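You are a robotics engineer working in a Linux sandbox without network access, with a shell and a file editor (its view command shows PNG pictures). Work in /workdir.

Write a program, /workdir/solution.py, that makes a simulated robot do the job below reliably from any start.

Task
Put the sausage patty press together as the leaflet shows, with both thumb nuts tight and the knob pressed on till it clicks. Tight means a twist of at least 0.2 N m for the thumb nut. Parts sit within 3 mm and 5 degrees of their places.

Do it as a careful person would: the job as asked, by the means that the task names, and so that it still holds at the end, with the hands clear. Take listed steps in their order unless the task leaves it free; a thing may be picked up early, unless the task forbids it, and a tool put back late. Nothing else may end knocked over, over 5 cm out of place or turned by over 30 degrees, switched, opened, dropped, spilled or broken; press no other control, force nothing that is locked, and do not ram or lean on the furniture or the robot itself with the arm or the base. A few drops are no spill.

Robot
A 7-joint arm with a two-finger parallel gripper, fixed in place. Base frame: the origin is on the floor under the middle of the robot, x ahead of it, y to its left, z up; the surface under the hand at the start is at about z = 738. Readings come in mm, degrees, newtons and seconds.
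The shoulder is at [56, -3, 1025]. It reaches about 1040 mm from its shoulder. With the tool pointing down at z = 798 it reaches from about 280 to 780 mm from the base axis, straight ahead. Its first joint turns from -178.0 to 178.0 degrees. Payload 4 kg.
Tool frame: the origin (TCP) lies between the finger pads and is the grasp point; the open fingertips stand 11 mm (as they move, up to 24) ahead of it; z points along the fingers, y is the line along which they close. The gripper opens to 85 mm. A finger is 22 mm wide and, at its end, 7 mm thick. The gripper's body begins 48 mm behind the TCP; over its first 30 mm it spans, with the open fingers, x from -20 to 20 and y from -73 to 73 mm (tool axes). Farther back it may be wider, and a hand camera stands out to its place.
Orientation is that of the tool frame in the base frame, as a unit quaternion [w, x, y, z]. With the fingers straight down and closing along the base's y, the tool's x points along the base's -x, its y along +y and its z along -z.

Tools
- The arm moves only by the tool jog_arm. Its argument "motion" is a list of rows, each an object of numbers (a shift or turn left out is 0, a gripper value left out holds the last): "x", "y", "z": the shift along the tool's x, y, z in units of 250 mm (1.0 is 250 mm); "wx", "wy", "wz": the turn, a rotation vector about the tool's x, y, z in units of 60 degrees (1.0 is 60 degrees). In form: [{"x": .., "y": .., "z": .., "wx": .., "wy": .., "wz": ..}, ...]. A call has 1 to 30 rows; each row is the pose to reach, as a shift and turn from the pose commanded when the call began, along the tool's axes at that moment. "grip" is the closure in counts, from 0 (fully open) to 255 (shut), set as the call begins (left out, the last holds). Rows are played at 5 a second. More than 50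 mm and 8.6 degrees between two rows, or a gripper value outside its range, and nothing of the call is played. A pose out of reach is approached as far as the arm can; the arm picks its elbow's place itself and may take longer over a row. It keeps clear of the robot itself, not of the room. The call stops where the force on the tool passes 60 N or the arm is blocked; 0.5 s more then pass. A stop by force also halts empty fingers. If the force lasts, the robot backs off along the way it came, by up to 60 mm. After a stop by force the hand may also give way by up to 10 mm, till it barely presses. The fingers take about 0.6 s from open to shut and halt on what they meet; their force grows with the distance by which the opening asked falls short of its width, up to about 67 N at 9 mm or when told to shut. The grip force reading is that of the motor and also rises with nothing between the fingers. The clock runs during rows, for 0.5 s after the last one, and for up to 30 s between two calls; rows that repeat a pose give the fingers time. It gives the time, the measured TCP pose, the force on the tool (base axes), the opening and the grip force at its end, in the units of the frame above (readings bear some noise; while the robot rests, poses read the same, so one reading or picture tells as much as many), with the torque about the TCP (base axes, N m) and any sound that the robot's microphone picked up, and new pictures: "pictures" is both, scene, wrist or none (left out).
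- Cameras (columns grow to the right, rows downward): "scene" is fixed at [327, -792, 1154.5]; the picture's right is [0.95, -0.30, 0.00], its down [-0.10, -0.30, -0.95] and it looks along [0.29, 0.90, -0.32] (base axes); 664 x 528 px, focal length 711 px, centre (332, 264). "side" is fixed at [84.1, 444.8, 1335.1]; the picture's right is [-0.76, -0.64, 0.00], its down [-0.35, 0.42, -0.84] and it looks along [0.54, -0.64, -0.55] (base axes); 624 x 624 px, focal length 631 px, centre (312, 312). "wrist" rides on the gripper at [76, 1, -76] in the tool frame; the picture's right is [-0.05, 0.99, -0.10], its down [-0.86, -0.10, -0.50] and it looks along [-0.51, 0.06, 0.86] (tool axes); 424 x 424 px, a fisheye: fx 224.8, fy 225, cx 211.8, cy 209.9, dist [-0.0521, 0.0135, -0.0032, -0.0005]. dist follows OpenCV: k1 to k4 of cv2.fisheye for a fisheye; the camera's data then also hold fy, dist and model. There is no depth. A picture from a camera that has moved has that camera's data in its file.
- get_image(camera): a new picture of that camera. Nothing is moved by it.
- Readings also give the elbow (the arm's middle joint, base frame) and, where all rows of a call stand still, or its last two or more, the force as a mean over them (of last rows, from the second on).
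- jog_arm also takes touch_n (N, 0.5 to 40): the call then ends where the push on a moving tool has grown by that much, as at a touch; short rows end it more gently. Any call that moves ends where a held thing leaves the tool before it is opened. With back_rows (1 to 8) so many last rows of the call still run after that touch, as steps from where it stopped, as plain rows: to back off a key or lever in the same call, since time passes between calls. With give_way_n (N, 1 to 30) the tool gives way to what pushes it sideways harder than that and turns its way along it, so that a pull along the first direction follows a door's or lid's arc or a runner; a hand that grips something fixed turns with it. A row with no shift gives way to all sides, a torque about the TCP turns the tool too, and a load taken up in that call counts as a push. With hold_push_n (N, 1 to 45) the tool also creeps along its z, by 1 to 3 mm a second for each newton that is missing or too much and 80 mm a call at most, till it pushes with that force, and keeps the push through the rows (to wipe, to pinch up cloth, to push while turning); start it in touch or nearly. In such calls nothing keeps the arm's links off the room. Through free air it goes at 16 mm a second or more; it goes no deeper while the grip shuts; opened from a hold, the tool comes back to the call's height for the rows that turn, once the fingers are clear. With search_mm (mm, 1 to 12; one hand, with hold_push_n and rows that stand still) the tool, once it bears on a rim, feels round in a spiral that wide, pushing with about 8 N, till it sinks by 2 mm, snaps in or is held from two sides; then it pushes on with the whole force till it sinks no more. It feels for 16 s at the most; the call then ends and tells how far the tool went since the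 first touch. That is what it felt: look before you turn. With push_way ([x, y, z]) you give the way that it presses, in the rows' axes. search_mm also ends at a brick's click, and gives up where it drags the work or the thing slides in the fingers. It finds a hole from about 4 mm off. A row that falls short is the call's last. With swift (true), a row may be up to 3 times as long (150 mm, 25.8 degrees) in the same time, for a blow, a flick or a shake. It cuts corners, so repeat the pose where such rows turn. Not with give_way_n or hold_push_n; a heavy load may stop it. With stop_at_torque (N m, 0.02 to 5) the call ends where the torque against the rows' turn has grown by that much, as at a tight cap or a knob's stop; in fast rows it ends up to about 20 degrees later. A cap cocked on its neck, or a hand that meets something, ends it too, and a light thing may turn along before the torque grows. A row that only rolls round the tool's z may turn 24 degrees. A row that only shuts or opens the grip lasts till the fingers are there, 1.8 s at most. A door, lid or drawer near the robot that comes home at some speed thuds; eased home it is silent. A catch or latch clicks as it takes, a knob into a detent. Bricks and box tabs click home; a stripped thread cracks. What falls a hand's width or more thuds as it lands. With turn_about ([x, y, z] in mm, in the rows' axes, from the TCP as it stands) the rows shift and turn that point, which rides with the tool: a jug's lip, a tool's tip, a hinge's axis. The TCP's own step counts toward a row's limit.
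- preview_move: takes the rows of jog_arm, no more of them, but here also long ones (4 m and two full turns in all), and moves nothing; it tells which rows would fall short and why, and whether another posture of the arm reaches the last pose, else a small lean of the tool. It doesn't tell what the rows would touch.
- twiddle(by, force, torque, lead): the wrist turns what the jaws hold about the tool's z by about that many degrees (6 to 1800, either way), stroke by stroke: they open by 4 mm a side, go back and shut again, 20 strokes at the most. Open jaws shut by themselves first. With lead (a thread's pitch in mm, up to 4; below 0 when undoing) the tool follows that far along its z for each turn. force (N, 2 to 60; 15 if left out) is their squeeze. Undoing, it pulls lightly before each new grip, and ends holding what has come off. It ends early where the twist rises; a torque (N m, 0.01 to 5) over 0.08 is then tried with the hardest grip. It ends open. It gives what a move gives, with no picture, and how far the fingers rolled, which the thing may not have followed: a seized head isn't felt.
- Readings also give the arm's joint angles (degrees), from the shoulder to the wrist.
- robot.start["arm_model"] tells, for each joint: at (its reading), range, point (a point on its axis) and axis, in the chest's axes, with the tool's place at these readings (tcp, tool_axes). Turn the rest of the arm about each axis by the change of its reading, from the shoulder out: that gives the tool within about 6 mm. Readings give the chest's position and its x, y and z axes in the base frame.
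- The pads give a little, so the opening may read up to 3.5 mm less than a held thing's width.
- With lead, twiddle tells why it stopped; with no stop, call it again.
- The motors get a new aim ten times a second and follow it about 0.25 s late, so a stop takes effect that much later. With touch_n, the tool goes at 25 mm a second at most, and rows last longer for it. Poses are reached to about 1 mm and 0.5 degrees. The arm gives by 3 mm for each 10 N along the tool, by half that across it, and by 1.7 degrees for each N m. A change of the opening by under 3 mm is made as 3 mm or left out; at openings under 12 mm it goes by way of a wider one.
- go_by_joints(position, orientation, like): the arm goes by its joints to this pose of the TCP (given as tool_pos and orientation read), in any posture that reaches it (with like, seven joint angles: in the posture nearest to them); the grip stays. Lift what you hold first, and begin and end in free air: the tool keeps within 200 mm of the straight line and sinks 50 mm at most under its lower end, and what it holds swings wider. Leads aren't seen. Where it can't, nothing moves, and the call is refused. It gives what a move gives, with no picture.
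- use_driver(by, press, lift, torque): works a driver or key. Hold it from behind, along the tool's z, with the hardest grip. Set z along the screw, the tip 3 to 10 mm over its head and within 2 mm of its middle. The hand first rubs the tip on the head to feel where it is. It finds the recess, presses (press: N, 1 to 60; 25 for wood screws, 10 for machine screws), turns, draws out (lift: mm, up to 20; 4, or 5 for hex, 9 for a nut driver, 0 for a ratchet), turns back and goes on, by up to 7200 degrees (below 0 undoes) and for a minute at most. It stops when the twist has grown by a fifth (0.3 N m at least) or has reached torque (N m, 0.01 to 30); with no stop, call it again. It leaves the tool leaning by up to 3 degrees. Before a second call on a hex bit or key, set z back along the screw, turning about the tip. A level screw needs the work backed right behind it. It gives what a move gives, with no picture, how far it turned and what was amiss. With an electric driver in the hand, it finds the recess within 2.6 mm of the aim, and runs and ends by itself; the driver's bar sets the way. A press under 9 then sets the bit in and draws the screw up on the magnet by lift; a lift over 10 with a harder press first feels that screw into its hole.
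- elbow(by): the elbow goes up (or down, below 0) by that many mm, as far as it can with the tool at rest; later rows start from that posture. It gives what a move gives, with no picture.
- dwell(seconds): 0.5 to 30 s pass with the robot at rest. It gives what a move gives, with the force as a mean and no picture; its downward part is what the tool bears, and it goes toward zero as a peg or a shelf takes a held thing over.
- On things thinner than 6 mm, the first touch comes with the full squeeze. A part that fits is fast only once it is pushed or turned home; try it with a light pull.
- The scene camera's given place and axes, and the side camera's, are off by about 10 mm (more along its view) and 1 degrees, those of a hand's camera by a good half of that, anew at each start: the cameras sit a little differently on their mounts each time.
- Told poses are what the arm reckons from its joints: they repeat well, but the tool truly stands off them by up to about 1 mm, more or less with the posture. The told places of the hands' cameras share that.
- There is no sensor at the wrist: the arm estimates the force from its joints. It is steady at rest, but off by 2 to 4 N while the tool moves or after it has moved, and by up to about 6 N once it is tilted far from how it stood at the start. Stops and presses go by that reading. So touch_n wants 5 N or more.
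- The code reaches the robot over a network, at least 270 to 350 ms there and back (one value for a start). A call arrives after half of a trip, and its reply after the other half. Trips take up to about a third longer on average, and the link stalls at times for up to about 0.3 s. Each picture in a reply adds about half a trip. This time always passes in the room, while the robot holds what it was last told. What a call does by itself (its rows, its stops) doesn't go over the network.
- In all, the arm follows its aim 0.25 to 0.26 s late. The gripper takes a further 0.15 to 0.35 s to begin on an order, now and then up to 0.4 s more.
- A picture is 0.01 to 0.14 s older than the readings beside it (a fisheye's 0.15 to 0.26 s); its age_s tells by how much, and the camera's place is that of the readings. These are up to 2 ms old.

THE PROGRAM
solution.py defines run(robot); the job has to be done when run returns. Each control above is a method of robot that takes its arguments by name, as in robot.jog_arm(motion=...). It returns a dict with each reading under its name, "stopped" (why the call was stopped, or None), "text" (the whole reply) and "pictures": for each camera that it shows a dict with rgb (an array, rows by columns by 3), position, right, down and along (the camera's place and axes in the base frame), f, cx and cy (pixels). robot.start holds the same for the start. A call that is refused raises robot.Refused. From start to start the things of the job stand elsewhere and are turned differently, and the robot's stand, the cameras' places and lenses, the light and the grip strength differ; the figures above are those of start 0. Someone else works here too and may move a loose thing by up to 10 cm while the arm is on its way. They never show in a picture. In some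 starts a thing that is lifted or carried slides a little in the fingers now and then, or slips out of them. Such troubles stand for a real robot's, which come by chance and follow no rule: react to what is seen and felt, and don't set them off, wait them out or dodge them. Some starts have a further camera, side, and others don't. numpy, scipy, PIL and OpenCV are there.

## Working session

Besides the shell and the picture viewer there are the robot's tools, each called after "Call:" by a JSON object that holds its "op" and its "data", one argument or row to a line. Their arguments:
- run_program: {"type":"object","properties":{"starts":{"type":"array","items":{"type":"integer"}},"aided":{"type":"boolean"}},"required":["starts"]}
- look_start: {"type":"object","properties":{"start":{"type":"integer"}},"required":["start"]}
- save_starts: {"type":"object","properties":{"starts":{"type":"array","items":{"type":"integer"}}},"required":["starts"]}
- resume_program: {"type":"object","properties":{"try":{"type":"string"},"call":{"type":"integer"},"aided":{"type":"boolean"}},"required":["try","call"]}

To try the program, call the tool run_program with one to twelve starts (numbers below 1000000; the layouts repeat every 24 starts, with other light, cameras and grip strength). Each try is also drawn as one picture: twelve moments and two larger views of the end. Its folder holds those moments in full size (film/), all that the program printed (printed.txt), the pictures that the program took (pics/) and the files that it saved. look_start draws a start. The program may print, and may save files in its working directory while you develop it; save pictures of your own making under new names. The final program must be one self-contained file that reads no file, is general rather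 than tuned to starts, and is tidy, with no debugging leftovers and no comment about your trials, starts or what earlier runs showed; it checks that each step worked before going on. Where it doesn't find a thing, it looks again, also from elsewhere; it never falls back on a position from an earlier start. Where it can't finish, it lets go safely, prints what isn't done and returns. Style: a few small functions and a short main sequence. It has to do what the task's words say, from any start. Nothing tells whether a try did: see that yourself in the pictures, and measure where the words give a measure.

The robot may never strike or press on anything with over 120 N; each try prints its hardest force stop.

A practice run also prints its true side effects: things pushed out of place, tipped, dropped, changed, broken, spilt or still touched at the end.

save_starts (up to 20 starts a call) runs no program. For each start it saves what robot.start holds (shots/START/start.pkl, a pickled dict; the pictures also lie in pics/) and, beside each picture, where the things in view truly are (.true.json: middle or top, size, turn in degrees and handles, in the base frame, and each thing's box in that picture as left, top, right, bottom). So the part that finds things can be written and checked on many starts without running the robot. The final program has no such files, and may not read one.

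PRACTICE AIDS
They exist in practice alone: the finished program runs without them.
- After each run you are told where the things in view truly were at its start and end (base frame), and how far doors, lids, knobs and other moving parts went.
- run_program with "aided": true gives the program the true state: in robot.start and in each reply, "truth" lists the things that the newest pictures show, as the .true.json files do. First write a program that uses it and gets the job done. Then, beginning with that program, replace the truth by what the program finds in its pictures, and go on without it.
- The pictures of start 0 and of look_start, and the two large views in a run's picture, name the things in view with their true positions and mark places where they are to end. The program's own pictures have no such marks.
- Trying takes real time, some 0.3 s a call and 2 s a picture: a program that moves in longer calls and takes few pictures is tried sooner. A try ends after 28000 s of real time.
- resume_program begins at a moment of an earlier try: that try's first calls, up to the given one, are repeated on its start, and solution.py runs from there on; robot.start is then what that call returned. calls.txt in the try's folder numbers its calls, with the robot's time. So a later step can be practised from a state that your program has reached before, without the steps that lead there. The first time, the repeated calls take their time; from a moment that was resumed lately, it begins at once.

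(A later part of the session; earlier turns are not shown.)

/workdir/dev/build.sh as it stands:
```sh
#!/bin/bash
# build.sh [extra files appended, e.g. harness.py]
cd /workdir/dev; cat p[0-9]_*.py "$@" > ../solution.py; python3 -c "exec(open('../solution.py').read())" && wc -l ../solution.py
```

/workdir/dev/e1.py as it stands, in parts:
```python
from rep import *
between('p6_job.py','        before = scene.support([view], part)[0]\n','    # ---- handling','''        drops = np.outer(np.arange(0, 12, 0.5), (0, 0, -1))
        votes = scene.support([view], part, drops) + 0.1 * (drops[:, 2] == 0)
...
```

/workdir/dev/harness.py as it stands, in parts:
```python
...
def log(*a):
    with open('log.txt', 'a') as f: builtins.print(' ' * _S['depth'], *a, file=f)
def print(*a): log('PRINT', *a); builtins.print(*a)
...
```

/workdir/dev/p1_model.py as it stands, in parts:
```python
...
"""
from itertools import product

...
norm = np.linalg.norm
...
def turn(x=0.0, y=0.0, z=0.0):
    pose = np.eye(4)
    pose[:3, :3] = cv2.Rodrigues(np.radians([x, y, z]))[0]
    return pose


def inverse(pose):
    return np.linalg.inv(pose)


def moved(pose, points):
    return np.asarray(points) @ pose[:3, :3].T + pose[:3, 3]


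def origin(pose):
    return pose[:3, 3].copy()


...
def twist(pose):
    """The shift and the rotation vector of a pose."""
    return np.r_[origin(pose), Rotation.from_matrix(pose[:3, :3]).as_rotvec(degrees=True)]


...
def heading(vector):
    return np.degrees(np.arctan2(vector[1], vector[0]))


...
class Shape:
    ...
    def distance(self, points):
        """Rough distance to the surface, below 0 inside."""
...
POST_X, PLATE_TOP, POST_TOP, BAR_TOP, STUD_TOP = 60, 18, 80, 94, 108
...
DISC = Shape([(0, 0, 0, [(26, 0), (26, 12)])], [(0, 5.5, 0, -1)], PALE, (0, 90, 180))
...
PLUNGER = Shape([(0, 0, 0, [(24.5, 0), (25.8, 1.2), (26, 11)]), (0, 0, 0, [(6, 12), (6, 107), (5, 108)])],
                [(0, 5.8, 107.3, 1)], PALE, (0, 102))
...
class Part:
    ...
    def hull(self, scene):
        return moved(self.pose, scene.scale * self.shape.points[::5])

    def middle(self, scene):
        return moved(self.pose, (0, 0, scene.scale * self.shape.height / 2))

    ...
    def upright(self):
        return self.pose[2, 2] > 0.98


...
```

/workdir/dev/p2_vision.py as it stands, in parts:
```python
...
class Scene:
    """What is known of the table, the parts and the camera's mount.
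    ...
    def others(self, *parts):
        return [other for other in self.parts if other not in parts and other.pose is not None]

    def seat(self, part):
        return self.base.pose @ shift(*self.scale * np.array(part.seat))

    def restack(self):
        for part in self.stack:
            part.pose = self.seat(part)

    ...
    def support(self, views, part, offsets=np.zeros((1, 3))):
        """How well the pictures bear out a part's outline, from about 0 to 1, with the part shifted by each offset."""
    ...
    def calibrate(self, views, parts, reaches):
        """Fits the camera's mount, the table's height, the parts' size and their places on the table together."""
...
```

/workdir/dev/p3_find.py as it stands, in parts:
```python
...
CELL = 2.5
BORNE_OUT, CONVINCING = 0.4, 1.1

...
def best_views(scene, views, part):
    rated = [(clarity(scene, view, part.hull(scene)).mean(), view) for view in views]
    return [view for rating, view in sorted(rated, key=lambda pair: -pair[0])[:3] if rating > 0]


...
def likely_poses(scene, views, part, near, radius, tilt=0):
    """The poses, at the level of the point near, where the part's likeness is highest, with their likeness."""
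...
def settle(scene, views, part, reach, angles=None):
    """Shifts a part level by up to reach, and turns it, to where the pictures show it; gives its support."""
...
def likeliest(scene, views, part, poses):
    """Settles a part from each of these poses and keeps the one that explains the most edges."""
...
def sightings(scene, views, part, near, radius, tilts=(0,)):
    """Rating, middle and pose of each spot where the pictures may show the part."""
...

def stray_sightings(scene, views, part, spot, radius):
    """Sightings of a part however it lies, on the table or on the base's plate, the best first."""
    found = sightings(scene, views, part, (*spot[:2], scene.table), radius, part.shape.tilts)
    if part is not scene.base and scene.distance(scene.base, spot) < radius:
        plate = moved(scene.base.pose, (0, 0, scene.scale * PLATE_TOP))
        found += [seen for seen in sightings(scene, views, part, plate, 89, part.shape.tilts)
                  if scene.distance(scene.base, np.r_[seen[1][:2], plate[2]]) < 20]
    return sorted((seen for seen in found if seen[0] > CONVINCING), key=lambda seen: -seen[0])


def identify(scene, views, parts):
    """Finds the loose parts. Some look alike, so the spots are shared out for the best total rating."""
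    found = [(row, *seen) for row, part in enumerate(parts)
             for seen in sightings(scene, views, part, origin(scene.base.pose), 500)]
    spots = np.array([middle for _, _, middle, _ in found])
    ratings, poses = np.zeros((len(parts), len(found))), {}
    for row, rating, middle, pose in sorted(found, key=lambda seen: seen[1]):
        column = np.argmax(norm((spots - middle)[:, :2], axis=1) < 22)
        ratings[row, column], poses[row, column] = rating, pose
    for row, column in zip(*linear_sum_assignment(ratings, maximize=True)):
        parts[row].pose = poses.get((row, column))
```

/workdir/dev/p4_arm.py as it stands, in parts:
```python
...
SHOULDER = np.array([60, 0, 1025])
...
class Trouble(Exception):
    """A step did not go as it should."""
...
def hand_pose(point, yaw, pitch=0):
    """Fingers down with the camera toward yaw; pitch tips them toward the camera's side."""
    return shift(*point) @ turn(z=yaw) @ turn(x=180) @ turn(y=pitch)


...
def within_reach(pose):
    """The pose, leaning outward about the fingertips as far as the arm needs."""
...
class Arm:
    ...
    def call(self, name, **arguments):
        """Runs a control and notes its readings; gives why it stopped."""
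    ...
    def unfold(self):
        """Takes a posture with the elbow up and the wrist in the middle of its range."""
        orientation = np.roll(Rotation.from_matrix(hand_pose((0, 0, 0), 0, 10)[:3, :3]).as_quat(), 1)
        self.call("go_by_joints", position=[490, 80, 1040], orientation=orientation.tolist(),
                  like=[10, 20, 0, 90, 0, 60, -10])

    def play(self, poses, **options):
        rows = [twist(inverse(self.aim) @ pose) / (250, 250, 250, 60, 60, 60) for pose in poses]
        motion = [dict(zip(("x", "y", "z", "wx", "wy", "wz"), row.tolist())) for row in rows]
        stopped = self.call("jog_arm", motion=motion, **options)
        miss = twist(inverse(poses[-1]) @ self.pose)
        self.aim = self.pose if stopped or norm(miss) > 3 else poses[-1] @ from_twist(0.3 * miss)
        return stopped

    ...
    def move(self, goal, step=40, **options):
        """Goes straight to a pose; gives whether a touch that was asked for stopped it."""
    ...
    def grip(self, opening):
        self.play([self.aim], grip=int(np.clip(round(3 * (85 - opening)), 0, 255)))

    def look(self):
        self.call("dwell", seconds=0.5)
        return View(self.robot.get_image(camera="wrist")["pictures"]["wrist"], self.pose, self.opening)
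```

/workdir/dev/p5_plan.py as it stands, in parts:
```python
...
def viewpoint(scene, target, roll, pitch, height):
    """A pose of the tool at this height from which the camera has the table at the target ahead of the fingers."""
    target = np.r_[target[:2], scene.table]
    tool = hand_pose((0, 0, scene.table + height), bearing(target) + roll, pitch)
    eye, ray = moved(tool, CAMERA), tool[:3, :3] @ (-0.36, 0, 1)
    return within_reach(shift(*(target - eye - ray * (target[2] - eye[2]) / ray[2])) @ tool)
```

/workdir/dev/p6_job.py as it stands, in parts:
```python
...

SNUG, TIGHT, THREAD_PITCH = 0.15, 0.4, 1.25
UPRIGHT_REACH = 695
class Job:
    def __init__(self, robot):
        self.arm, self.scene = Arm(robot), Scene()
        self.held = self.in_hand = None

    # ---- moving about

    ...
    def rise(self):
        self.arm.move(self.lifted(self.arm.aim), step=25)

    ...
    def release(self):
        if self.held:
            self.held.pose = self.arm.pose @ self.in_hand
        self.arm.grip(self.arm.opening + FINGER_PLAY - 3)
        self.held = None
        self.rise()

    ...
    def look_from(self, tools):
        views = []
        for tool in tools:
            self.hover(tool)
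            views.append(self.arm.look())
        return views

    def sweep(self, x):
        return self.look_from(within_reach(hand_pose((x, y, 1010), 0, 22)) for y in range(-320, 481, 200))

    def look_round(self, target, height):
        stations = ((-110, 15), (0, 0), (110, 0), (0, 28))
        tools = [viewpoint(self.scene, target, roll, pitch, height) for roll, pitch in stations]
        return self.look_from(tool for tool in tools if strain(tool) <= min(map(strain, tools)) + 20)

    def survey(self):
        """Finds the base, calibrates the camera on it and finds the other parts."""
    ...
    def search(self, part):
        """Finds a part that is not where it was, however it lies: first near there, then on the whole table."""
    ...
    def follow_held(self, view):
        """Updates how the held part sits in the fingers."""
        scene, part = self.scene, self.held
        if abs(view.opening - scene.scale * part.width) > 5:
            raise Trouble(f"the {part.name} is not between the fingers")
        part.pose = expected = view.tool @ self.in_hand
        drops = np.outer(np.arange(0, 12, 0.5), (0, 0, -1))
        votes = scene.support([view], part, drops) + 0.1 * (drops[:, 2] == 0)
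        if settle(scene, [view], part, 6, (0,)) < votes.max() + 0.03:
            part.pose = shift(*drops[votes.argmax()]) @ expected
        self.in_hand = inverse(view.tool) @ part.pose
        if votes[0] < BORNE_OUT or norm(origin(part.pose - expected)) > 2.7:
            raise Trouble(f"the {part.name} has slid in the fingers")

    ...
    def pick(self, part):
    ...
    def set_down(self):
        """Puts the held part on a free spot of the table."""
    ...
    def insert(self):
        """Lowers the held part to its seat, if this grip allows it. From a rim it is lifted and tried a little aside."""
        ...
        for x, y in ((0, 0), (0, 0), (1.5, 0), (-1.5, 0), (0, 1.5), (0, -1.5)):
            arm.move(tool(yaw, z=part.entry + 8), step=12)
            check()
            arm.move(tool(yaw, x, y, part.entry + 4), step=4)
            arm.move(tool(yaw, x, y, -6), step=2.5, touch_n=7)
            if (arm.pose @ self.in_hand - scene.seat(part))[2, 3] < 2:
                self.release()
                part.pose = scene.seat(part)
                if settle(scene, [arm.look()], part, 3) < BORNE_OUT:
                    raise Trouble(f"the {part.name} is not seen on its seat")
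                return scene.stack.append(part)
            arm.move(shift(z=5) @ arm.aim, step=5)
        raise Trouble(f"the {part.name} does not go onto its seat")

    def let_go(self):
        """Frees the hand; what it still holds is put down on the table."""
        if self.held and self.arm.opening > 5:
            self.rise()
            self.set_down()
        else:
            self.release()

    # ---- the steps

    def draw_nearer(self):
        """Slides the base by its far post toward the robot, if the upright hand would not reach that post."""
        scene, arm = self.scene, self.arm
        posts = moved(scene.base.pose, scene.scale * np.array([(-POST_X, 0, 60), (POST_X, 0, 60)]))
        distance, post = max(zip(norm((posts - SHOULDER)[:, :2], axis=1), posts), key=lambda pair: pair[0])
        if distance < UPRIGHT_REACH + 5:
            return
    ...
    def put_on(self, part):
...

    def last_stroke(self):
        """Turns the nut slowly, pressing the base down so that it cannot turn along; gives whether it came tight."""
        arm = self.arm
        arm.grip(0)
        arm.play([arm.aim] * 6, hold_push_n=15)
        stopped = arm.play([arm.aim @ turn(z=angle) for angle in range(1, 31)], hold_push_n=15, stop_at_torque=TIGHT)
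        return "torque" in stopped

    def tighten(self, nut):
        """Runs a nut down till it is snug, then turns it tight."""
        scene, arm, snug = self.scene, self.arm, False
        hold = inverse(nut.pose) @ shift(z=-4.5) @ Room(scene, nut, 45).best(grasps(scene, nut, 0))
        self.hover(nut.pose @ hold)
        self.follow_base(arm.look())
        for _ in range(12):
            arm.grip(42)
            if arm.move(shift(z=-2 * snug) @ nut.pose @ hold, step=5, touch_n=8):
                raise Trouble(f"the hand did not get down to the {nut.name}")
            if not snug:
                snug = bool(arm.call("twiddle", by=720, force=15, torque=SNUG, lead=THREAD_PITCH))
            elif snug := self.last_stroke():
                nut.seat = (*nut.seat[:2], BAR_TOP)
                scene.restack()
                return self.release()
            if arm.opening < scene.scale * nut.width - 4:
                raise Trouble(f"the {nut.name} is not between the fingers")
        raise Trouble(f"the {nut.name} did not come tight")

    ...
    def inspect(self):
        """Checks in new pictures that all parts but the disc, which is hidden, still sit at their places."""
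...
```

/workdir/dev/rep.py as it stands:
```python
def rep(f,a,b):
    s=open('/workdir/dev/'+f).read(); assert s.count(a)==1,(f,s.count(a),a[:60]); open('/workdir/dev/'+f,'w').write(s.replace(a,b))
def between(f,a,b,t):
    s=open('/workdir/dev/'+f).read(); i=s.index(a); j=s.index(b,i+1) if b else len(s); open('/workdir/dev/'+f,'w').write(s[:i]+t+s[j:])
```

```bash
cd /workdir/dev; sed -n 163,172p ../runs/019_start17/calls.txt | cut -c1-170; cat > exp_nut.py <<'E'


def run(robot):
    arm = Arm(robot); arm.call("dwell", seconds=0.5); arm.aim = arm.pose
    def nut():
        T = robot.get_image(camera="wrist")["truth"]
        n = min((t for t in T if t["name"] == "thumb nut"), key=lambda t: norm(origin(arm.pose) - t["centre"]))
        return n["yaw"], [t["yaw"] for t in T if t["name"] == "press base"]
    tz = lambda: arm.reply["wrist_torque"][2]
    yaw = lambda: round(heading(arm.pose[:, 0]), 1)
    home = arm.aim
    print(nut())
    for i in range(6):
        arm.move(home, step=5); o = [tz()]
        arm.grip(0); o.append(tz())
        arm.play([arm.aim] * 6, hold_push_n=15); o.append(tz()); y0 = yaw()
        arm.play([arm.aim @ turn(z=a) for a in range(1, 5)], hold_push_n=15); o.append(tz())
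        arm.call("dwell", seconds=1); o.append(tz()); y1 = yaw()
        arm.call("dwell", seconds=1); o.append(tz())
        arm.grip(42); o.append(tz()); y2 = yaw()
        arm.call("dwell", seconds=1); o.append(tz())
        print(o, y0, y1, y2, nut(), arm.reply.get("heard"))
E
./build.sh exp_nut.py
```

```text
163 478.1 s jog_arm
164 492.7 s twiddle
165 493.9 s jog_arm
166 497.1 s jog_arm
167 498.8 s jog_arm
168 500.9 s jog_arm
169 502.6 s jog_arm
170 504.1 s jog_arm
171 505.6 s jog_arm
172 507.6 s jog_arm
1104 ../solution.py
```

Call:
{"op": "resume_program", "data": {
  "try": "runs/019_start17",
  "call": 166,
  "aided": true
}}

```text
start 17: the program ran to its end; ended at 603 s after 66 calls; force stops 0; side effects: the hand isn't clear of press plunger; picture: runs/020_start17/film.png
truly, at the start (base frame, mm): press base middle [636.0, 249.0, 783.0], turned -99.0 degrees; grooved disc middle [819.0, 85.0, 739.0], turned 72.0 degrees; patty ring middle [472.0, 79.0, 750.0], turned 99.0 degrees; plunger middle [768.0, 282.0, 783.0], turned 13.0 degrees; cross bar middle [639.0, 84.0, 740.0], turned 0.0 degrees; thumb nut middle [738.0, 201.0, 741.0], turned 94.0 degrees; thumb nut middle [544.0, 266.0, 741.0], turned -90.0 degrees; press knob middle [450.0, 298.0, 750.0], turned -62.0 degrees; biscuit bottom middle [595.0, -133.0, 744.0], turned 171.0 degrees; biscuit bottom middle [673.0, -145.0, 744.0], turned -119.0 degrees; freezer tray middle [600.0, -400.0, 741.0], turned -85.0 degrees; sausage patty middle [607.0, -60.0, 744.0], turned -164.0 degrees; small sheet pan middle [679.0, -109.0, 737.0], turned -99.0 degrees; sausage patty middle [685.0, -72.0, 744.0], turned -94.0 degrees; biscuit bottom middle [750.0, -158.0, 744.0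], turned -49.0 degrees; tray cover middle [775.0, -365.0, 781.0], turned -95.0 degrees
truly, at the end (base frame, mm): press base middle [644.0, 249.0, 783.0], turned -104.0 degrees; grooved disc middle [643.0, 250.0, 756.0], turned 102.0 degrees; patty ring middle [644.0, 250.0, 767.0], turned 114.0 degrees; plunger middle [644.0, 249.0, 812.0], turned 0.0 degrees; cross bar middle [643.0, 249.0, 814.0], turned 76.0 degrees; thumb nut middle [738.0, 201.0, 741.0], turned 94.0 degrees; thumb nut middle [630.0, 195.0, 828.0], turned 13.0 degrees; press knob middle [450.0, 298.0, 750.0], turned -62.0 degrees; sausage patty middle [607.0, -60.0, 744.0], turned -164.0 degrees; sausage patty middle [685.0, -72.0, 744.0], turned -94.0 degrees; sausage patty middle [762.0, -85.0, 744.0], turned -24.0 degrees; small sheet pan middle [679.0, -109.0, 737.0], turned -99.0 degrees; leaflet middle [966.0, 218.0, 857.0], turned -90.0 degrees; biscuit bottom middle [595.0, -133.0, 744.0], turned 171.0 degrees; biscuit bottom middle [673.0, -145.0, 744.0], turned -119.0 degrees; biscuit bottom middle [750.0, -158.0, 744.0], turned -49.0 degrees
(34.0, [-99.0])
[0.04, 0.31, 0.3, 0.32, -0.16, 0.25, 0.0, -0.01] 0.2 -3.9 -4.0 (31.0, [-99.0]) None
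[-0.12, -0.28, 0.07, 0.3, 0.07, 0.36, 0.05, 0.05] 0.1 -3.4 -3.5 (28.0, [-99.0]) None
[-0.07, -0.07, 0.36, 0.32, 0.44, 0.09, 0.0, -0.01] 0.6 -3.3 -3.6 (24.0, [-100.0]) None
[0.03, -0.28, 0.22, 0.57, 0.12, 0.05, 0.16, 0.16] 0.3 -3.3 -3.4 (21.0, [-100.0]) None
[-0.09, -0.42, 0.26, 0.66, -0.12, 0.49, -0.04, -0.05] 0.6 -3.0 -3.0 (16.0, [-102.0]) None
[0.02, 0.24, 0.17, 0.43, 0.67, 0.33, 0.13, 0.13] 0.6 -2.9 -3.0 (13.0, [-104.0]) None
```

```bash
cd /workdir/dev; cat > exp_nut.py <<'E'


def run(robot):
    arm = Arm(robot); arm.call("dwell", seconds=0.5); arm.aim = arm.pose
    def nut():
        T = robot.get_image(camera="wrist")["truth"]
        n = min((t for t in T if t["name"] == "thumb nut"), key=lambda t: norm(origin(arm.pose) - t["centre"]))
        return n["yaw"], [t["yaw"] for t in T if t["name"] == "press base"]
    def tz(n=16):
        r = []
        for _ in range(n):
            arm.call("dwell", seconds=0.5); r.append(arm.reply["wrist_torque"][2])
        return "%.2f+-%.2f" % (np.mean(r), np.std(r))
    yaw = lambda: round(heading(arm.pose[:, 0]), 1)
    home = arm.aim
    print(nut(), tz(2))
    for w in (26, 22, 0):
        arm.grip(w); print('grip', w, tz(), arm.opening, arm.reply['grasp_force'], yaw())
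    print(arm.reply['text'])
    arm.play([arm.aim] * 6, hold_push_n=15); print('push', tz(), yaw())
    for i in range(7):
        arm.play([arm.aim @ turn(z=a) for a in range(1, 4)], hold_push_n=15)
        print(tz(), yaw(), nut(), arm.reply.get("heard"), arm.reply['mean force'])
    arm.grip(42); print(tz(2))
E
./build.sh exp_nut.py
```

```text
1106 ../solution.py
```

Call:
{"op": "resume_program", "data": {
  "try": "runs/019_start17",
  "call": 166,
  "aided": true
}}

```text
start 17: the program ran to its end; ended at 777 s after 201 calls; force stops 0; side effects: the hand isn't clear of press plunger; picture: runs/021_start17/film.png
truly, at the start (base frame, mm): press base middle [636.0, 249.0, 783.0], turned -99.0 degrees; grooved disc middle [819.0, 85.0, 739.0], turned 72.0 degrees; patty ring middle [472.0, 79.0, 750.0], turned 99.0 degrees; plunger middle [768.0, 282.0, 783.0], turned 13.0 degrees; cross bar middle [639.0, 84.0, 740.0], turned 0.0 degrees; thumb nut middle [738.0, 201.0, 741.0], turned 94.0 degrees; thumb nut middle [544.0, 266.0, 741.0], turned -90.0 degrees; press knob middle [450.0, 298.0, 750.0], turned -62.0 degrees; biscuit bottom middle [595.0, -133.0, 744.0], turned 171.0 degrees; biscuit bottom middle [673.0, -145.0, 744.0], turned -119.0 degrees; freezer tray middle [600.0, -400.0, 741.0], turned -85.0 degrees; sausage patty middle [607.0, -60.0, 744.0], turned -164.0 degrees; small sheet pan middle [679.0, -109.0, 737.0], turned -99.0 degrees; sausage patty middle [685.0, -72.0, 744.0], turned -94.0 degrees; biscuit bottom middle [750.0, -158.0, 744.0], turned -49.0 degrees; tray cover middle [775.0, -365.0, 781.0], turned -95.0 degrees
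truly, at the end (base frame, mm): press base middle [637.0, 249.0, 783.0], turned -99.0 degrees; patty ring middle [637.0, 249.0, 767.0], turned 119.0 degrees; plunger middle [637.0, 249.0, 812.0], turned 5.0 degrees; cross bar middle [637.0, 249.0, 814.0], turned 81.0 degrees; thumb nut middle [738.0, 201.0, 741.0], turned 94.0 degrees; thumb nut middle [629.0, 194.0, 828.0], turned 25.0 degrees; press knob middle [450.0, 298.0, 750.0], turned -62.0 degrees; sausage patty middle [607.0, -60.0, 744.0], turned -164.0 degrees; sausage patty middle [685.0, -72.0, 744.0], turned -94.0 degrees; sausage patty middle [762.0, -85.0, 744.0], turned -24.0 degrees; small sheet pan middle [679.0, -109.0, 737.0], turned -99.0 degrees; leaflet middle [966.0, 218.0, 857.0], turned -90.0 degrees; biscuit bottom middle [595.0, -133.0, 744.0], turned 171.0 degrees; biscuit bottom middle [673.0, -145.0, 744.0], turned -119.0 degrees; biscuit bottom middle [750.0, -158.0, 744.0], turned -49.0 degrees
(34.0, [-99.0]) 0.04+-0.00
grip 26 0.07+-0.04 27.6 24.1 0.2
grip 22 0.04+-0.17 27.6 43.6 0.1
grip 0 0.11+-0.14 27.2 89.2 0.1
clock: 574.6
tool_pos: [627.6, 193.5, 847.0]
orientation: [0.0, 1.0, 0.001, 0.001]
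ft_force: [1.7, 1.6, 1.0]
mean force: [0.98, -0.26, 0.81]
wrist_torque: [-0.21, 0.13, 0.12]
finger_gap: 27.2
grasp_force: 89.2
joint angles: [18.6, 49.3, -0.3, 67.7, 0.3, 62.9, -18.8]
elbow: [364.1, 95.8, 1298.9]
chest position: [0.1, 0.0, 1024.7]
chest axes: [[1.0, 0.0, 0.0], [0.0, 1.0, 0.0], [0.0, 0.0, 1.0]]
push 0.16+-0.07 0.3
0.15+-0.09 -2.5 (41.0, [-99.0]) None [-5.54, -2.06, 15.15]
-0.03+-0.06 -5.5 (39.0, [-99.0]) None [-5.44, -1.9, 13.47]
-0.00+-0.07 -8.7 (36.0, [-99.0]) None [-3.94, -3.33, 14.84]
0.13+-0.12 -11.6 (33.0, [-99.0]) None [-3.57, -3.25, 13.67]
0.25+-0.19 -14.5 (31.0, [-99.0]) None [-4.05, -2.18, 14.1]
0.10+-0.24 -17.5 (28.0, [-99.0]) None [-3.22, -2.98, 14.17]
0.26+-0.24 -20.6 (25.0, [-99.0]) None [-1.33, -1.17, 13.25]
0.16+-0.00
```

```bash
cd /workdir/dev; cat > exp_nut.py <<'E'


def run(robot):
    arm = Arm(robot); arm.call("dwell", seconds=0.5); arm.aim = arm.pose
    def nut():
        T = robot.get_image(camera="wrist")["truth"]
        n = min((t for t in T if t["name"] == "thumb nut"), key=lambda t: norm(origin(arm.pose) - t["centre"]))
        return "%d/%d" % (n["yaw"], [t["yaw"] for t in T if t["name"] == "press base"][0])
    def tz(n=3):
        r = [arm.reply["wrist_torque"][2]]
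        for _ in range(n):
            arm.call("dwell", seconds=0.5); r.append(arm.reply["wrist_torque"][2])
        return r
    yaw = lambda: round(heading(arm.pose[:, 0]), 1)
    home = arm.aim
    print(nut())
    for w in (26,) * 7 + (24,) * 4 + (22,) * 3:
        arm.move(home, step=5)
        arm.grip(w); f = arm.reply['grasp_force']; g = arm.opening
        arm.play([arm.aim] * 6, hold_push_n=8)
        arm.play([arm.aim @ turn(z=a) for a in range(1, 7)], hold_push_n=8)
        a = tz(); y = yaw(); z = arm.pose[2, 3]; F = arm.reply['mean force']; arm.grip(42)
        print(w, f, g, a, tz(0), y, z, np.round(F), nut(), arm.reply.get("heard") or '')
E
./build.sh exp_nut.py
```

```text
1105 ../solution.py
```

Call:
{"op": "resume_program", "data": {
  "try": "runs/019_start17",
  "call": 166,
  "aided": true
}}

```text
start 17: the program ran to its end; ended at 705 s after 136 calls; force stops 0; side effects: the hand isn't clear of press plunger; picture: runs/022_start17/film.png
truly, at the start (base frame, mm): press base middle [636.0, 249.0, 783.0], turned -99.0 degrees; grooved disc middle [819.0, 85.0, 739.0], turned 72.0 degrees; patty ring middle [472.0, 79.0, 750.0], turned 99.0 degrees; plunger middle [768.0, 282.0, 783.0], turned 13.0 degrees; cross bar middle [639.0, 84.0, 740.0], turned 0.0 degrees; thumb nut middle [738.0, 201.0, 741.0], turned 94.0 degrees; thumb nut middle [544.0, 266.0, 741.0], turned -90.0 degrees; press knob middle [450.0, 298.0, 750.0], turned -62.0 degrees; biscuit bottom middle [595.0, -133.0, 744.0], turned 171.0 degrees; biscuit bottom middle [673.0, -145.0, 744.0], turned -119.0 degrees; freezer tray middle [600.0, -400.0, 741.0], turned -85.0 degrees; sausage patty middle [607.0, -60.0, 744.0], turned -164.0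 degrees; small sheet pan middle [679.0, -109.0, 737.0], turned -99.0 degrees; sausage patty middle [685.0, -72.0, 744.0], turned -94.0 degrees; biscuit bottom middle [750.0, -158.0, 744.0], turned -49.0 degrees; tray cover middle [775.0, -365.0, 781.0], turned -95.0 degrees
truly, at the end (base frame, mm): press base middle [636.0, 249.0, 783.0], turned -99.0 degrees; patty ring middle [636.0, 249.0, 767.0], turned 120.0 degrees; plunger middle [636.0, 249.0, 812.0], turned 5.0 degrees; cross bar middle [636.0, 248.0, 814.0], turned 81.0 degrees; thumb nut middle [738.0, 201.0, 741.0], turned 94.0 degrees; thumb nut middle [628.0, 194.0, 828.0], turned 37.0 degrees; press knob middle [450.0, 298.0, 750.0], turned -62.0 degrees; sausage patty middle [607.0, -60.0, 744.0], turned -164.0 degrees; sausage patty middle [685.0, -72.0, 744.0], turned -94.0 degrees; sausage patty middle [762.0, -85.0, 744.0], turned -24.0 degrees; small sheet pan middle [679.0, -109.0, 737.0], turned -99.0 degrees; leaflet middle [966.0, 218.0, 857.0], turned -90.0 degrees; biscuit bottom middle [595.0, -133.0, 744.0], turned 171.0 degrees; biscuit bottom middle [673.0, -145.0, 744.0], turned -119.0 degrees; biscuit bottom middle [750.0, -158.0, 744.0], turned -49.0 degrees
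34/-99
26 24.2 27.6 [0.08, 0.05, 0.03, 0.04] [0.05] -5.8 844.2 [-1.  0.  5.] 34/-99 
26 10.9 27.6 [0.22, 0.21, 0.21, 0.21] [0.16] -5.7 844.2 [-1. -2.  8.] 34/-99 
26 13.3 27.6 [0.02, 0.03, 0.03, 0.03] [0.21] -5.7 844.2 [1. 3. 1.] 35/-99 
26 25.3 27.6 [0.09, 0.08, 0.08, 0.07] [0.15] -5.6 844.1 [1. 3. 2.] 35/-99 
26 12.9 27.6 [0.25, 0.18, 0.1, 0.08] [0.1] -6.0 844.0 [0. 1. 7.] 35/-99 
26 87.7 27.6 [0.19, 0.18, 0.18, 0.16] [0.09] -5.5 844.3 [-1. -3.  7.] 35/-99 
26 24.2 27.6 [0.12, 0.19, 0.2, 0.19] [0.22] -5.7 844.4 [-0. -0.  2.] 36/-99 
24 28.5 27.6 [0.24, 0.23, 0.18, 0.21] [0.18] -5.7 846.3 [-2.  2.  7.] 36/-99 
24 23.3 27.6 [0.2, 0.17, 0.16, 0.15] [0.16] -6.1 846.5 [-0.  1.  7.] 36/-99 
24 27.6 27.6 [-0.03, -0.05, -0.06, -0.06] [-0.03] -5.7 847.1 [-4.  1.  8.] 36/-99 
24 27.9 27.6 [0.02, 0.01, 0.0, -0.01] [0.0] -6.0 847.5 [-2. -1.  7.] 36/-99 
22 46.1 27.6 [0.12, 0.05, 0.05, 0.08] [-0.02] -6.1 847.6 [-2. -2.  7.] 36/-99 
22 46.1 27.6 [0.15, 0.15, 0.06, 0.05] [0.04] -5.7 847.3 [-4.  0.  8.] 37/-99 
22 46.7 27.6 [0.22, 0.21, 0.23, 0.18] [0.09] -5.7 846.8 [-4. -0.  8.] 37/-99
```

```bash
cd /workdir/dev; cat > t23.py <<'E'
import re,glob,sys
for d in sorted(glob.glob('../runs/*')):
    if d.split('/')[-1][:3] not in sys.argv[1:]: continue
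    o=[];s=''
    for l in open(d+'/log.txt'):
        if l.strip().startswith('table'): s=l.split('scale')[1][:6]
        if '> tighten' in l: o.append([0,''])
        m=re.search(r'twiddle.*\] (.*?) +([\d.]*) *$',l)
        if m:
            o[-1][0]+=float(m[2] or 0)
            if m[1]!='None': o[-1][1]+='%d:%s '%(o[-1][0],m[1][:9])
        m=re.search(r'(\d+): the torque',l)
        if m: o[-1][1]+='r'+m[1]+' '
    print(d[8:],s,[x[1] for x in o])
E
python3 t23.py 017 018 019
```

```text
017_start0  0.956 []
017_start10  0.938 []
017_start14  0.998 []
017_start4  0.983 []
017_start5  0.976 ['2275:the twist r5 ', '2285:the twist r7 ']
017_start6  0.947 []
018_start0  0.956 ['2162:the twist r6 ', '2182:the twist r7 ']
018_start10  0.937 ['2102:the twist r6 ', '2112:the twist r3 ']
018_start14  0.998 ['2050:the twist r3 ', '2044:the twist r8 ']
018_start3  0.943 ['2208:the twist r15 ', '2190:the grip  ', '0:the grip  ', '21:the twist r13 ']
018_start4  0.982 ['2121:the twist r3 ', '2105:the twist r11 ']
018_start6  0.948 ['1782:the twist r12 ', '1780:the twist 1780:the twist r30 ']
019_start1  0.920 ['2062:the twist r4 ', '2044:the twist r9 ']
019_start11  0.923 ['1803:the twist r8 ', '1792:the twist r17 ']
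019_start12  0.973 ['1802:the twist r9 ', '1822:the twist r8 ']
019_start13  0.971 ['1833:the twist r17 ', '1833:the twist 1834:the twist r5 ']
019_start15  0.944 ['2254:the twist r16 ', '2261:the twist r3 ']
019_start16  0.939 ['1833:the twist r20 ', '1833:the twist r2 ']
019_start17  0.924 ['2232:the twist r3 ', '2233:the twist r18 ']
019_start18  0.966 ['1962:the twist r8 ', '1983:the twist r11 ']
019_start19  0.981 ['2482:the twist r10 ', '2511:the twist r8 ']
019_start7  0.962 ['2124:the twist r6 ', '2150:the twist r4 ']
019_start8  0.925 ['2441:the twist r18 ', '2450:the twist r4 ']
019_start9  0.923 ['2379:the twist r3 ', '2379:the twist r15 ']
```

```bash
cd /workdir/dev; cat > e.py <<'E'
from rep import *
between('p6_job.py','    def last_stroke','    def tighten','''    def last_stroke(self):
        """Turns the snug nut slowly, pressing the base down so that it cannot turn along; gives whether it came tight.

        The torque reading is rough and may end the stroke early, so the nut always gets a least turn.
        """
        arm = self.arm

        def stroke(angle, **options):
            arm.play([arm.aim] * 6, hold_push_n=15)
            return arm.play([arm.aim @ turn(z=k + 1) for k in range(angle)], hold_push_n=15, **options)

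        arm.grip(0)
        start, stopped = arm.pose, stroke(24, stop_at_torque=TIGHT)
        stroke(max(round(LEAST_TURN - twist(inverse(start) @ arm.pose)[5]), 1))
        return "torque" in stopped

''')
rep('p6_job.py','SNUG, TIGHT, THREAD_PITCH = 0.15, 0.4, 1.25','SNUG, TIGHT, LEAST_TURN, THREAD_PITCH = 0.15, 0.4, 13, 1.25')
E
python3 e.py; cat > exp_nut.py <<'E'


def run(robot):
    job = Job(robot); arm = job.arm; arm.call("dwell", seconds=0.5); arm.aim = arm.pose
    def nut():
        T = robot.get_image(camera="wrist")["truth"]
        n = min((t for t in T if t["name"] == "thumb nut"), key=lambda t: norm(origin(arm.pose) - t["centre"]))
        return "%d/%d" % (n["yaw"], [t["yaw"] for t in T if t["name"] == "press base"][0])
    def tz(n=8):
        r = [arm.reply["wrist_torque"][2]]
        for _ in range(n):
            arm.call("dwell", seconds=0.5); r.append(arm.reply["wrist_torque"][2])
        return "%.2f+-%.2f" % (np.mean(r), np.std(r))
    yaw = lambda: round(heading(arm.pose[:, 0]), 1)
    home = arm.aim
    print(nut(), yaw())
    print(job.last_stroke(), nut(), yaw(), tz(), arm.pose[2, 3] - home[2, 3]); arm.grip(42); print('open', tz(0), nut())
    for i in range(2):
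        arm.move(home, step=5); arm.grip(0); arm.play([arm.aim] * 6, hold_push_n=15)
        arm.play([arm.aim @ turn(z=a) for a in range(1, 7)], hold_push_n=15)
        a = tz(); arm.grip(42); print(a, tz(0), nut())
    arm.move(home, step=5); arm.grip(0); arm.play([arm.aim] * 6, hold_push_n=15)
    arm.play([arm.aim @ turn(z=-2 * a) for a in range(1, 26)], hold_push_n=15); arm.grip(42); o = [nut()]
    for i in range(7):
        arm.move(home, step=5); arm.grip(26); arm.play([arm.aim @ turn(z=a) for a in range(1, 8)]); a = tz(2); arm.grip(42); o += [nut(), a, tz(0), '|']
    print(*o)
E
./build.sh exp_nut.py
```

```text
1116 ../solution.py
```

Call:
{"op": "resume_program", "data": {
  "try": "runs/019_start17",
  "call": 166,
  "aided": true
}}

```text
start 17: the program ran to its end; ended at 664 s after 109 calls; force stops 0; side effects: the hand isn't clear of press plunger; picture: runs/023_start17/film.png
truly, at the start (base frame, mm): press base middle [636.0, 249.0, 783.0], turned -99.0 degrees; grooved disc middle [819.0, 85.0, 739.0], turned 72.0 degrees; patty ring middle [472.0, 79.0, 750.0], turned 99.0 degrees; plunger middle [768.0, 282.0, 783.0], turned 13.0 degrees; cross bar middle [639.0, 84.0, 740.0], turned 0.0 degrees; thumb nut middle [738.0, 201.0, 741.0], turned 94.0 degrees; thumb nut middle [544.0, 266.0, 741.0], turned -90.0 degrees; press knob middle [450.0, 298.0, 750.0], turned -62.0 degrees; biscuit bottom middle [595.0, -133.0, 744.0], turned 171.0 degrees; biscuit bottom middle [673.0, -145.0, 744.0], turned -119.0 degrees; freezer tray middle [600.0, -400.0, 741.0], turned -85.0 degrees; sausage patty middle [607.0, -60.0, 744.0], turned -164.0 degrees; small sheet pan middle [679.0, -109.0, 737.0], turned -99.0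 degrees; sausage patty middle [685.0, -72.0, 744.0], turned -94.0 degrees; biscuit bottom middle [750.0, -158.0, 744.0], turned -49.0 degrees; tray cover middle [775.0, -365.0, 781.0], turned -95.0 degrees
truly, at the end (base frame, mm): press base middle [640.0, 249.0, 783.0], turned -100.0 degrees; patty ring middle [640.0, 249.0, 767.0], turned 118.0 degrees; plunger middle [641.0, 249.0, 812.0], turned 4.0 degrees; cross bar middle [641.0, 249.0, 814.0], turned 80.0 degrees; thumb nut middle [738.0, 201.0, 741.0], turned 94.0 degrees; thumb nut middle [631.0, 194.0, 828.0], turned 40.0 degrees; press knob middle [450.0, 298.0, 750.0], turned -62.0 degrees; sausage patty middle [607.0, -60.0, 744.0], turned -164.0 degrees; sausage patty middle [685.0, -72.0, 744.0], turned -94.0 degrees; sausage patty middle [762.0, -85.0, 744.0], turned -24.0 degrees; small sheet pan middle [679.0, -109.0, 737.0], turned -99.0 degrees; leaflet middle [966.0, 218.0, 857.0], turned -90.0 degrees; biscuit bottom middle [595.0, -133.0, 744.0], turned 171.0 degrees; biscuit bottom middle [673.0, -145.0, 744.0], turned -119.0 degrees; biscuit bottom middle [750.0, -158.0, 744.0], turned -49.0 degrees
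34/-99 0.2
True 28/-99 -11.6 0.06+-0.19 -0.6000000000000227
open 0.17+-0.00 29/-99
0.12+-0.27 -0.01+-0.00 24/-99
0.24+-0.25 0.08+-0.00 17/-101
65/-100 59/-100 0.14+-0.00 0.14+-0.00 | 52/-100 0.07+-0.00 0.04+-0.00 | 45/-100 0.14+-0.01 0.10+-0.00 | 41/-100 0.21+-0.02 0.13+-0.00 | 40/-100 0.19+-0.04 0.12+-0.00 | 40/-100 0.25+-0.00 0.11+-0.00 | 40/-100 0.17+-0.01 0.11+-0.00 |
```

Call:
{"op": "resume_program", "data": {
  "try": "runs/019_start7",
  "call": 163,
  "aided": true
}}

```text
start 7: the program ran to its end; ended at 607 s after 105 calls; force stops 0; side effects: the hand isn't clear of press nut1; picture: runs/024_start7/film.png
truly, at the start (base frame, mm): press base middle [552.0, 323.0, 797.0], turned 45.0 degrees; grooved disc middle [670.0, 60.0, 751.0], turned -112.0 degrees; patty ring middle [735.0, 101.0, 762.0], turned -119.0 degrees; plunger middle [729.0, 404.0, 797.0], turned -163.0 degrees; cross bar middle [472.0, 148.0, 752.0], turned -105.0 degrees; thumb nut middle [783.0, 248.0, 753.0], turned -105.0 degrees; thumb nut middle [690.0, 170.0, 753.0], turned 148.0 degrees; press knob middle [506.0, 518.0, 762.0], turned 85.0 degrees
truly, at the end (base frame, mm): press base middle [551.0, 323.0, 797.0], turned 44.0 degrees; grooved disc middle [552.0, 323.0, 768.0], turned -38.0 degrees; patty ring middle [552.0, 324.0, 779.0], turned -119.0 degrees; plunger middle [552.0, 324.0, 827.0], turned -165.0 degrees; cross bar middle [552.0, 324.0, 829.0], turned -136.0 degrees; thumb nut middle [783.0, 248.0, 753.0], turned -105.0 degrees; thumb nut middle [510.0, 283.0, 843.0], turned 165.0 degrees; press knob middle [506.0, 518.0, 762.0], turned 85.0 degrees; sausage patty middle [575.0, -42.0, 755.0], turned -162.0 degrees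; sausage patty middle [655.0, -52.0, 755.0], turned -92.0 degrees; leaflet middle [918.0, 222.0, 869.0], turned -92.0 degrees; small sheet pan middle [650.0, -89.0, 749.0], turned -97.0 degrees; biscuit bottom middle [565.0, -115.0, 756.0], turned 173.0 degrees; sausage patty middle [736.0, -62.0, 755.0], turned -22.0 degrees; biscuit bottom middle [646.0, -126.0, 756.0], turned -117.0 degrees
167/44 30.1
True 156/44 19.1 0.18+-0.21 -0.2999999999999545
open 0.12+-0.00 155/44
0.27+-0.11 0.24+-0.00 155/44
-0.08+-0.08 -0.08+-0.00 156/44
-155/44 -162/44 0.31+-0.00 0.29+-0.00 | -169/44 0.26+-0.00 0.24+-0.00 | -176/44 0.19+-0.01 0.19+-0.00 | 177/44 0.24+-0.02 0.00+-0.00 | 170/44 0.23+-0.02 0.08+-0.00 | 168/44 0.32+-0.05 0.24+-0.00 | 165/44 0.35+-0.05 -0.03+-0.00 |
```

```bash
cd /workdir/dev; grep -n "vivid\|LEAST_TURN\|107.3" p*.py; grep -n "def " p6_job.py
```

```text
p1_model.py:132:                [(0, 5.8, 107.3, 1)], PALE, (0, 102))
p2_vision.py:9:    """A picture of the wrist camera, with the tool's pose and opening. vivid: with more contrast in the glare."""
p2_vision.py:19:        self.vivid = self.rgb + 4 * np.maximum(self.rgb - GLARE, 0)
p2_vision.py:20:        self.edges = edge_directions(self.vivid)
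p3_find.py:27:    colours = [sample(view.vivid, scene.pixels(view, grid)) for view in views]
p6_job.py:5:SNUG, TIGHT, LEAST_TURN, THREAD_PITCH = 0.15, 0.4, 13, 1.25
p6_job.py:247:        stroke(max(round(LEAST_TURN - twist(inverse(start) @ arm.pose)[5]), 1))
10:    def __init__(self, robot):
16:    def lifted(self, tool):
25:    def rise(self):
28:    def hover(self, tool):
36:    def release(self):
45:    def look_from(self, tools):
52:    def sweep(self, x):
55:    def look_round(self, target, height):
60:    def survey(self):
78:    def search(self, part):
93:    def search_base(self):
101:    def follow_base(self, view):
109:    def follow_held(self, view):
125:    def pick(self, part):
150:    def set_down(self):
159:    def insert(self):
164:        def tool(yaw, x=0, y=0, z=0):
167:        def check():
191:    def let_go(self):
201:    def draw_nearer(self):
220:    def put_on(self, part):
234:    def last_stroke(self):
241:        def stroke(angle, **options):
250:    def tighten(self, nut):
270:    def press(self, knob):
274:        def tool():
291:    def inspect(self):
301:    def persist(self, step, *parts):
311:    def withdraw(self):
319:def run(robot):
```

```bash
cd /workdir/dev; cat > e.py <<'E'
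from rep import *
rep('p1_model.py','from itertools import product','from itertools import cycle, product')
rep('p3_find.py','BORNE_OUT, CONVINCING = 0.4, 1.1','DOUBTFUL, BORNE_OUT, CONVINCING = 0.3, 0.4, 1.1')
between('p3_find.py','def stray_sightings','def identify','''def seat_sighting(scene, views, part):
    """Rating, middle and pose of the part, supposing that it sits on its seat."""
    last, part.pose = part.pose, scene.seat(part)
    seen = settle(scene, best_views(scene, views, part), part, 3) + 0.6, part.middle(scene), part.pose
    part.pose = last
    return seen


def stray_sightings(scene, views, part, spot, radius):
    """Sightings of a part however it lies, on the table, on the base's plate or on its seat, the best first."""
    found = sightings(scene, views, part, (*spot[:2], scene.table), radius, part.shape.tilts)
    plate = moved(scene.base.pose, (0, 0, scene.scale * PLATE_TOP))
    if part is not scene.base and scene.distance(scene.base, np.r_[spot[:2], plate[2]]) < radius:
        found += [seen for seen in sightings(scene, views, part, plate, 89, part.shape.tilts)
                  if scene.distance(scene.base, np.r_[seen[1][:2], plate[2]]) < 20]
        found.append(seat_sighting(scene, views, part))
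    return sorted((seen for seen in found if seen[0] > CONVINCING), key=lambda seen: -seen[0])


''')
rep('p2_vision.py','''    def restack(self):''','''    def seated(self, part):
        return part.upright() and norm(origin(part.pose - self.seat(part))) < 3

    def restack(self):''')
rep('p6_job.py','''        self.held = self.in_hand = None
''','''        self.held = self.in_hand = None
        self.sweep_lines = cycle((540, 590, 490))
''')
between('p6_job.py','    def sweep','    def look_round','''    def sweep(self):
        """Pictures of the whole table, each time from another line across it."""
        x = next(self.sweep_lines)
        return self.look_from(within_reach(hand_pose((x, y, 1010), 0, 22)) for y in range(-320, 481, 200))

''')
between('p6_job.py','    def survey','    def search_base','''    def survey(self):
        """Finds the base, calibrates the camera on it and finds the other parts."""
        self.arm.unfold()
        self.arm.grip(85)
        scene = self.scene = Scene()
        base, views = scene.base, self.sweep()
        for base.pose, _ in likely_poses(scene, views, base, (600, 50, scene.table), 600)[:1]:
            scene.calibrate(best_views(scene, views, base), [base], (10, 8, 5, 3, 2))
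            views += self.look_round(origin(base.pose), 165)
            scene.calibrate(views, [base], (14, 10, 6, 3, 2, 1.5))
        if base.pose is None or scene.support(views, base)[0] < 0.55:
            raise Trouble("the base was not found")
        identify(scene, views, scene.parts[1:])
        if scene.others() != scene.parts:
            raise Trouble("not all parts were found")
        scene.calibrate(views, scene.parts, (2, 1.5))
        scene.free = ConvexHull(np.vstack([SHOULDER] + [part.hull(scene) for part in scene.parts])[:, :2]).equations

    def look_closer(self, part, views, radius):
        """Goes to the two best sightings round the part's last place; gives whether it was found at one of them."""
        scene, seen = self.scene, stray_sightings(self.scene, views, part, part.middle(self.scene), radius)
        spots = [middle for _, middle, _ in seen]
        for spot in spots[:1] + [spot for spot in spots if norm(spot - spots[0]) > 40][:1]:
            close = self.look_round(spot, 120)
            found = stray_sightings(scene, close, part, spot, 40)
            if found:
                likeliest(scene, close, part, [pose for *_, pose in found])
                return True
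        return False

    def search(self, part):
        """Finds a part that is not where it was, however it lies: first near there, then on the whole table."""
        self.arm.grip(85)
        views = self.look_from(viewpoint(self.scene, part.middle(self.scene), roll, 15, 220) for roll in (-60, 60))
        if not (self.look_closer(part, views, 150) or self.look_closer(part, views + self.sweep(), 450)):
            raise Trouble(f"the {part.name} is nowhere to be seen")

''')
rep('p6_job.py','if votes[0] < BORNE_OUT or','if votes[0] < DOUBTFUL or')
rep('p6_job.py','''                if settle(scene, [arm.look()], part, 3) < BORNE_OUT:
                    raise Trouble(f"the {part.name} is not seen on its seat")
                return scene.stack.append(part)
''','''                if settle(scene, [arm.look()], part, 3) < DOUBTFUL:
                    raise Trouble(f"the {part.name} is not seen on its seat")
                part.pose = scene.seat(part)
                return
''')
between('p6_job.py','    def let_go','    # ---- the steps','''    def let_go(self):
        """Frees the hand; what it still holds is put down on the table."""
        if self.held:
            self.rise()
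            self.arm.grip(0)
            if self.arm.opening > 5:
                return self.set_down()
        self.release()

''')
between('p6_job.py','    def put_on','    def last_stroke','''    def put_on(self, part):
        """Brings a part to its seat. One that slips, or cannot go on as it is held, is sought and taken anew."""
        scene = self.scene
        for attempt in range(14):
            try:
                if attempt:
                    self.let_go()
                    self.search(part)
                if not scene.seated(part):
                    self.pick(part)
                    self.insert()
                if not self.held:
                    return scene.stack.append(part)
            except Trouble as trouble:
                print(f"Trying again: {trouble}.")
        raise Trouble(f"the {part.name} could not be put on")

''')
between('p6_job.py','    def inspect','    def persist','''    def inspect(self):
        """Checks in new pictures that the parts still sit at their places, but for the two inside the ring."""
        scene = self.scene
        self.arm.grip(85)
        views = self.look_round(scene.base.middle(scene), 220)
        settle(scene, views, scene.base, 6)
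        for part in scene.stack:
            hidden = part.shape in (DISC, PLUNGER)
            if not hidden and (settle(scene, views, part, 3) < BORNE_OUT or not scene.seated(part)):
                raise Trouble(f"the {part.name} is not seen at its place")

''')
E
python3 e.py && ./build.sh harness.py; sed -n 30,44p p6_job.py
```

```text
1178 ../solution.py
        """Goes over a pose; if the arm falls short, it tries once more from a fresh posture."""
        try:
            self.arm.move(self.lifted(tool), step=30 if self.held else 45)
        except OutOfReach:
            self.arm.unfold()
            self.arm.move(self.lifted(tool), step=30)

    def release(self):
        if self.held:
            self.held.pose = self.arm.pose @ self.in_hand
        self.arm.grip(self.arm.opening + FINGER_PLAY - 3)
        self.held = None
        self.rise()

    # ---- looking
```

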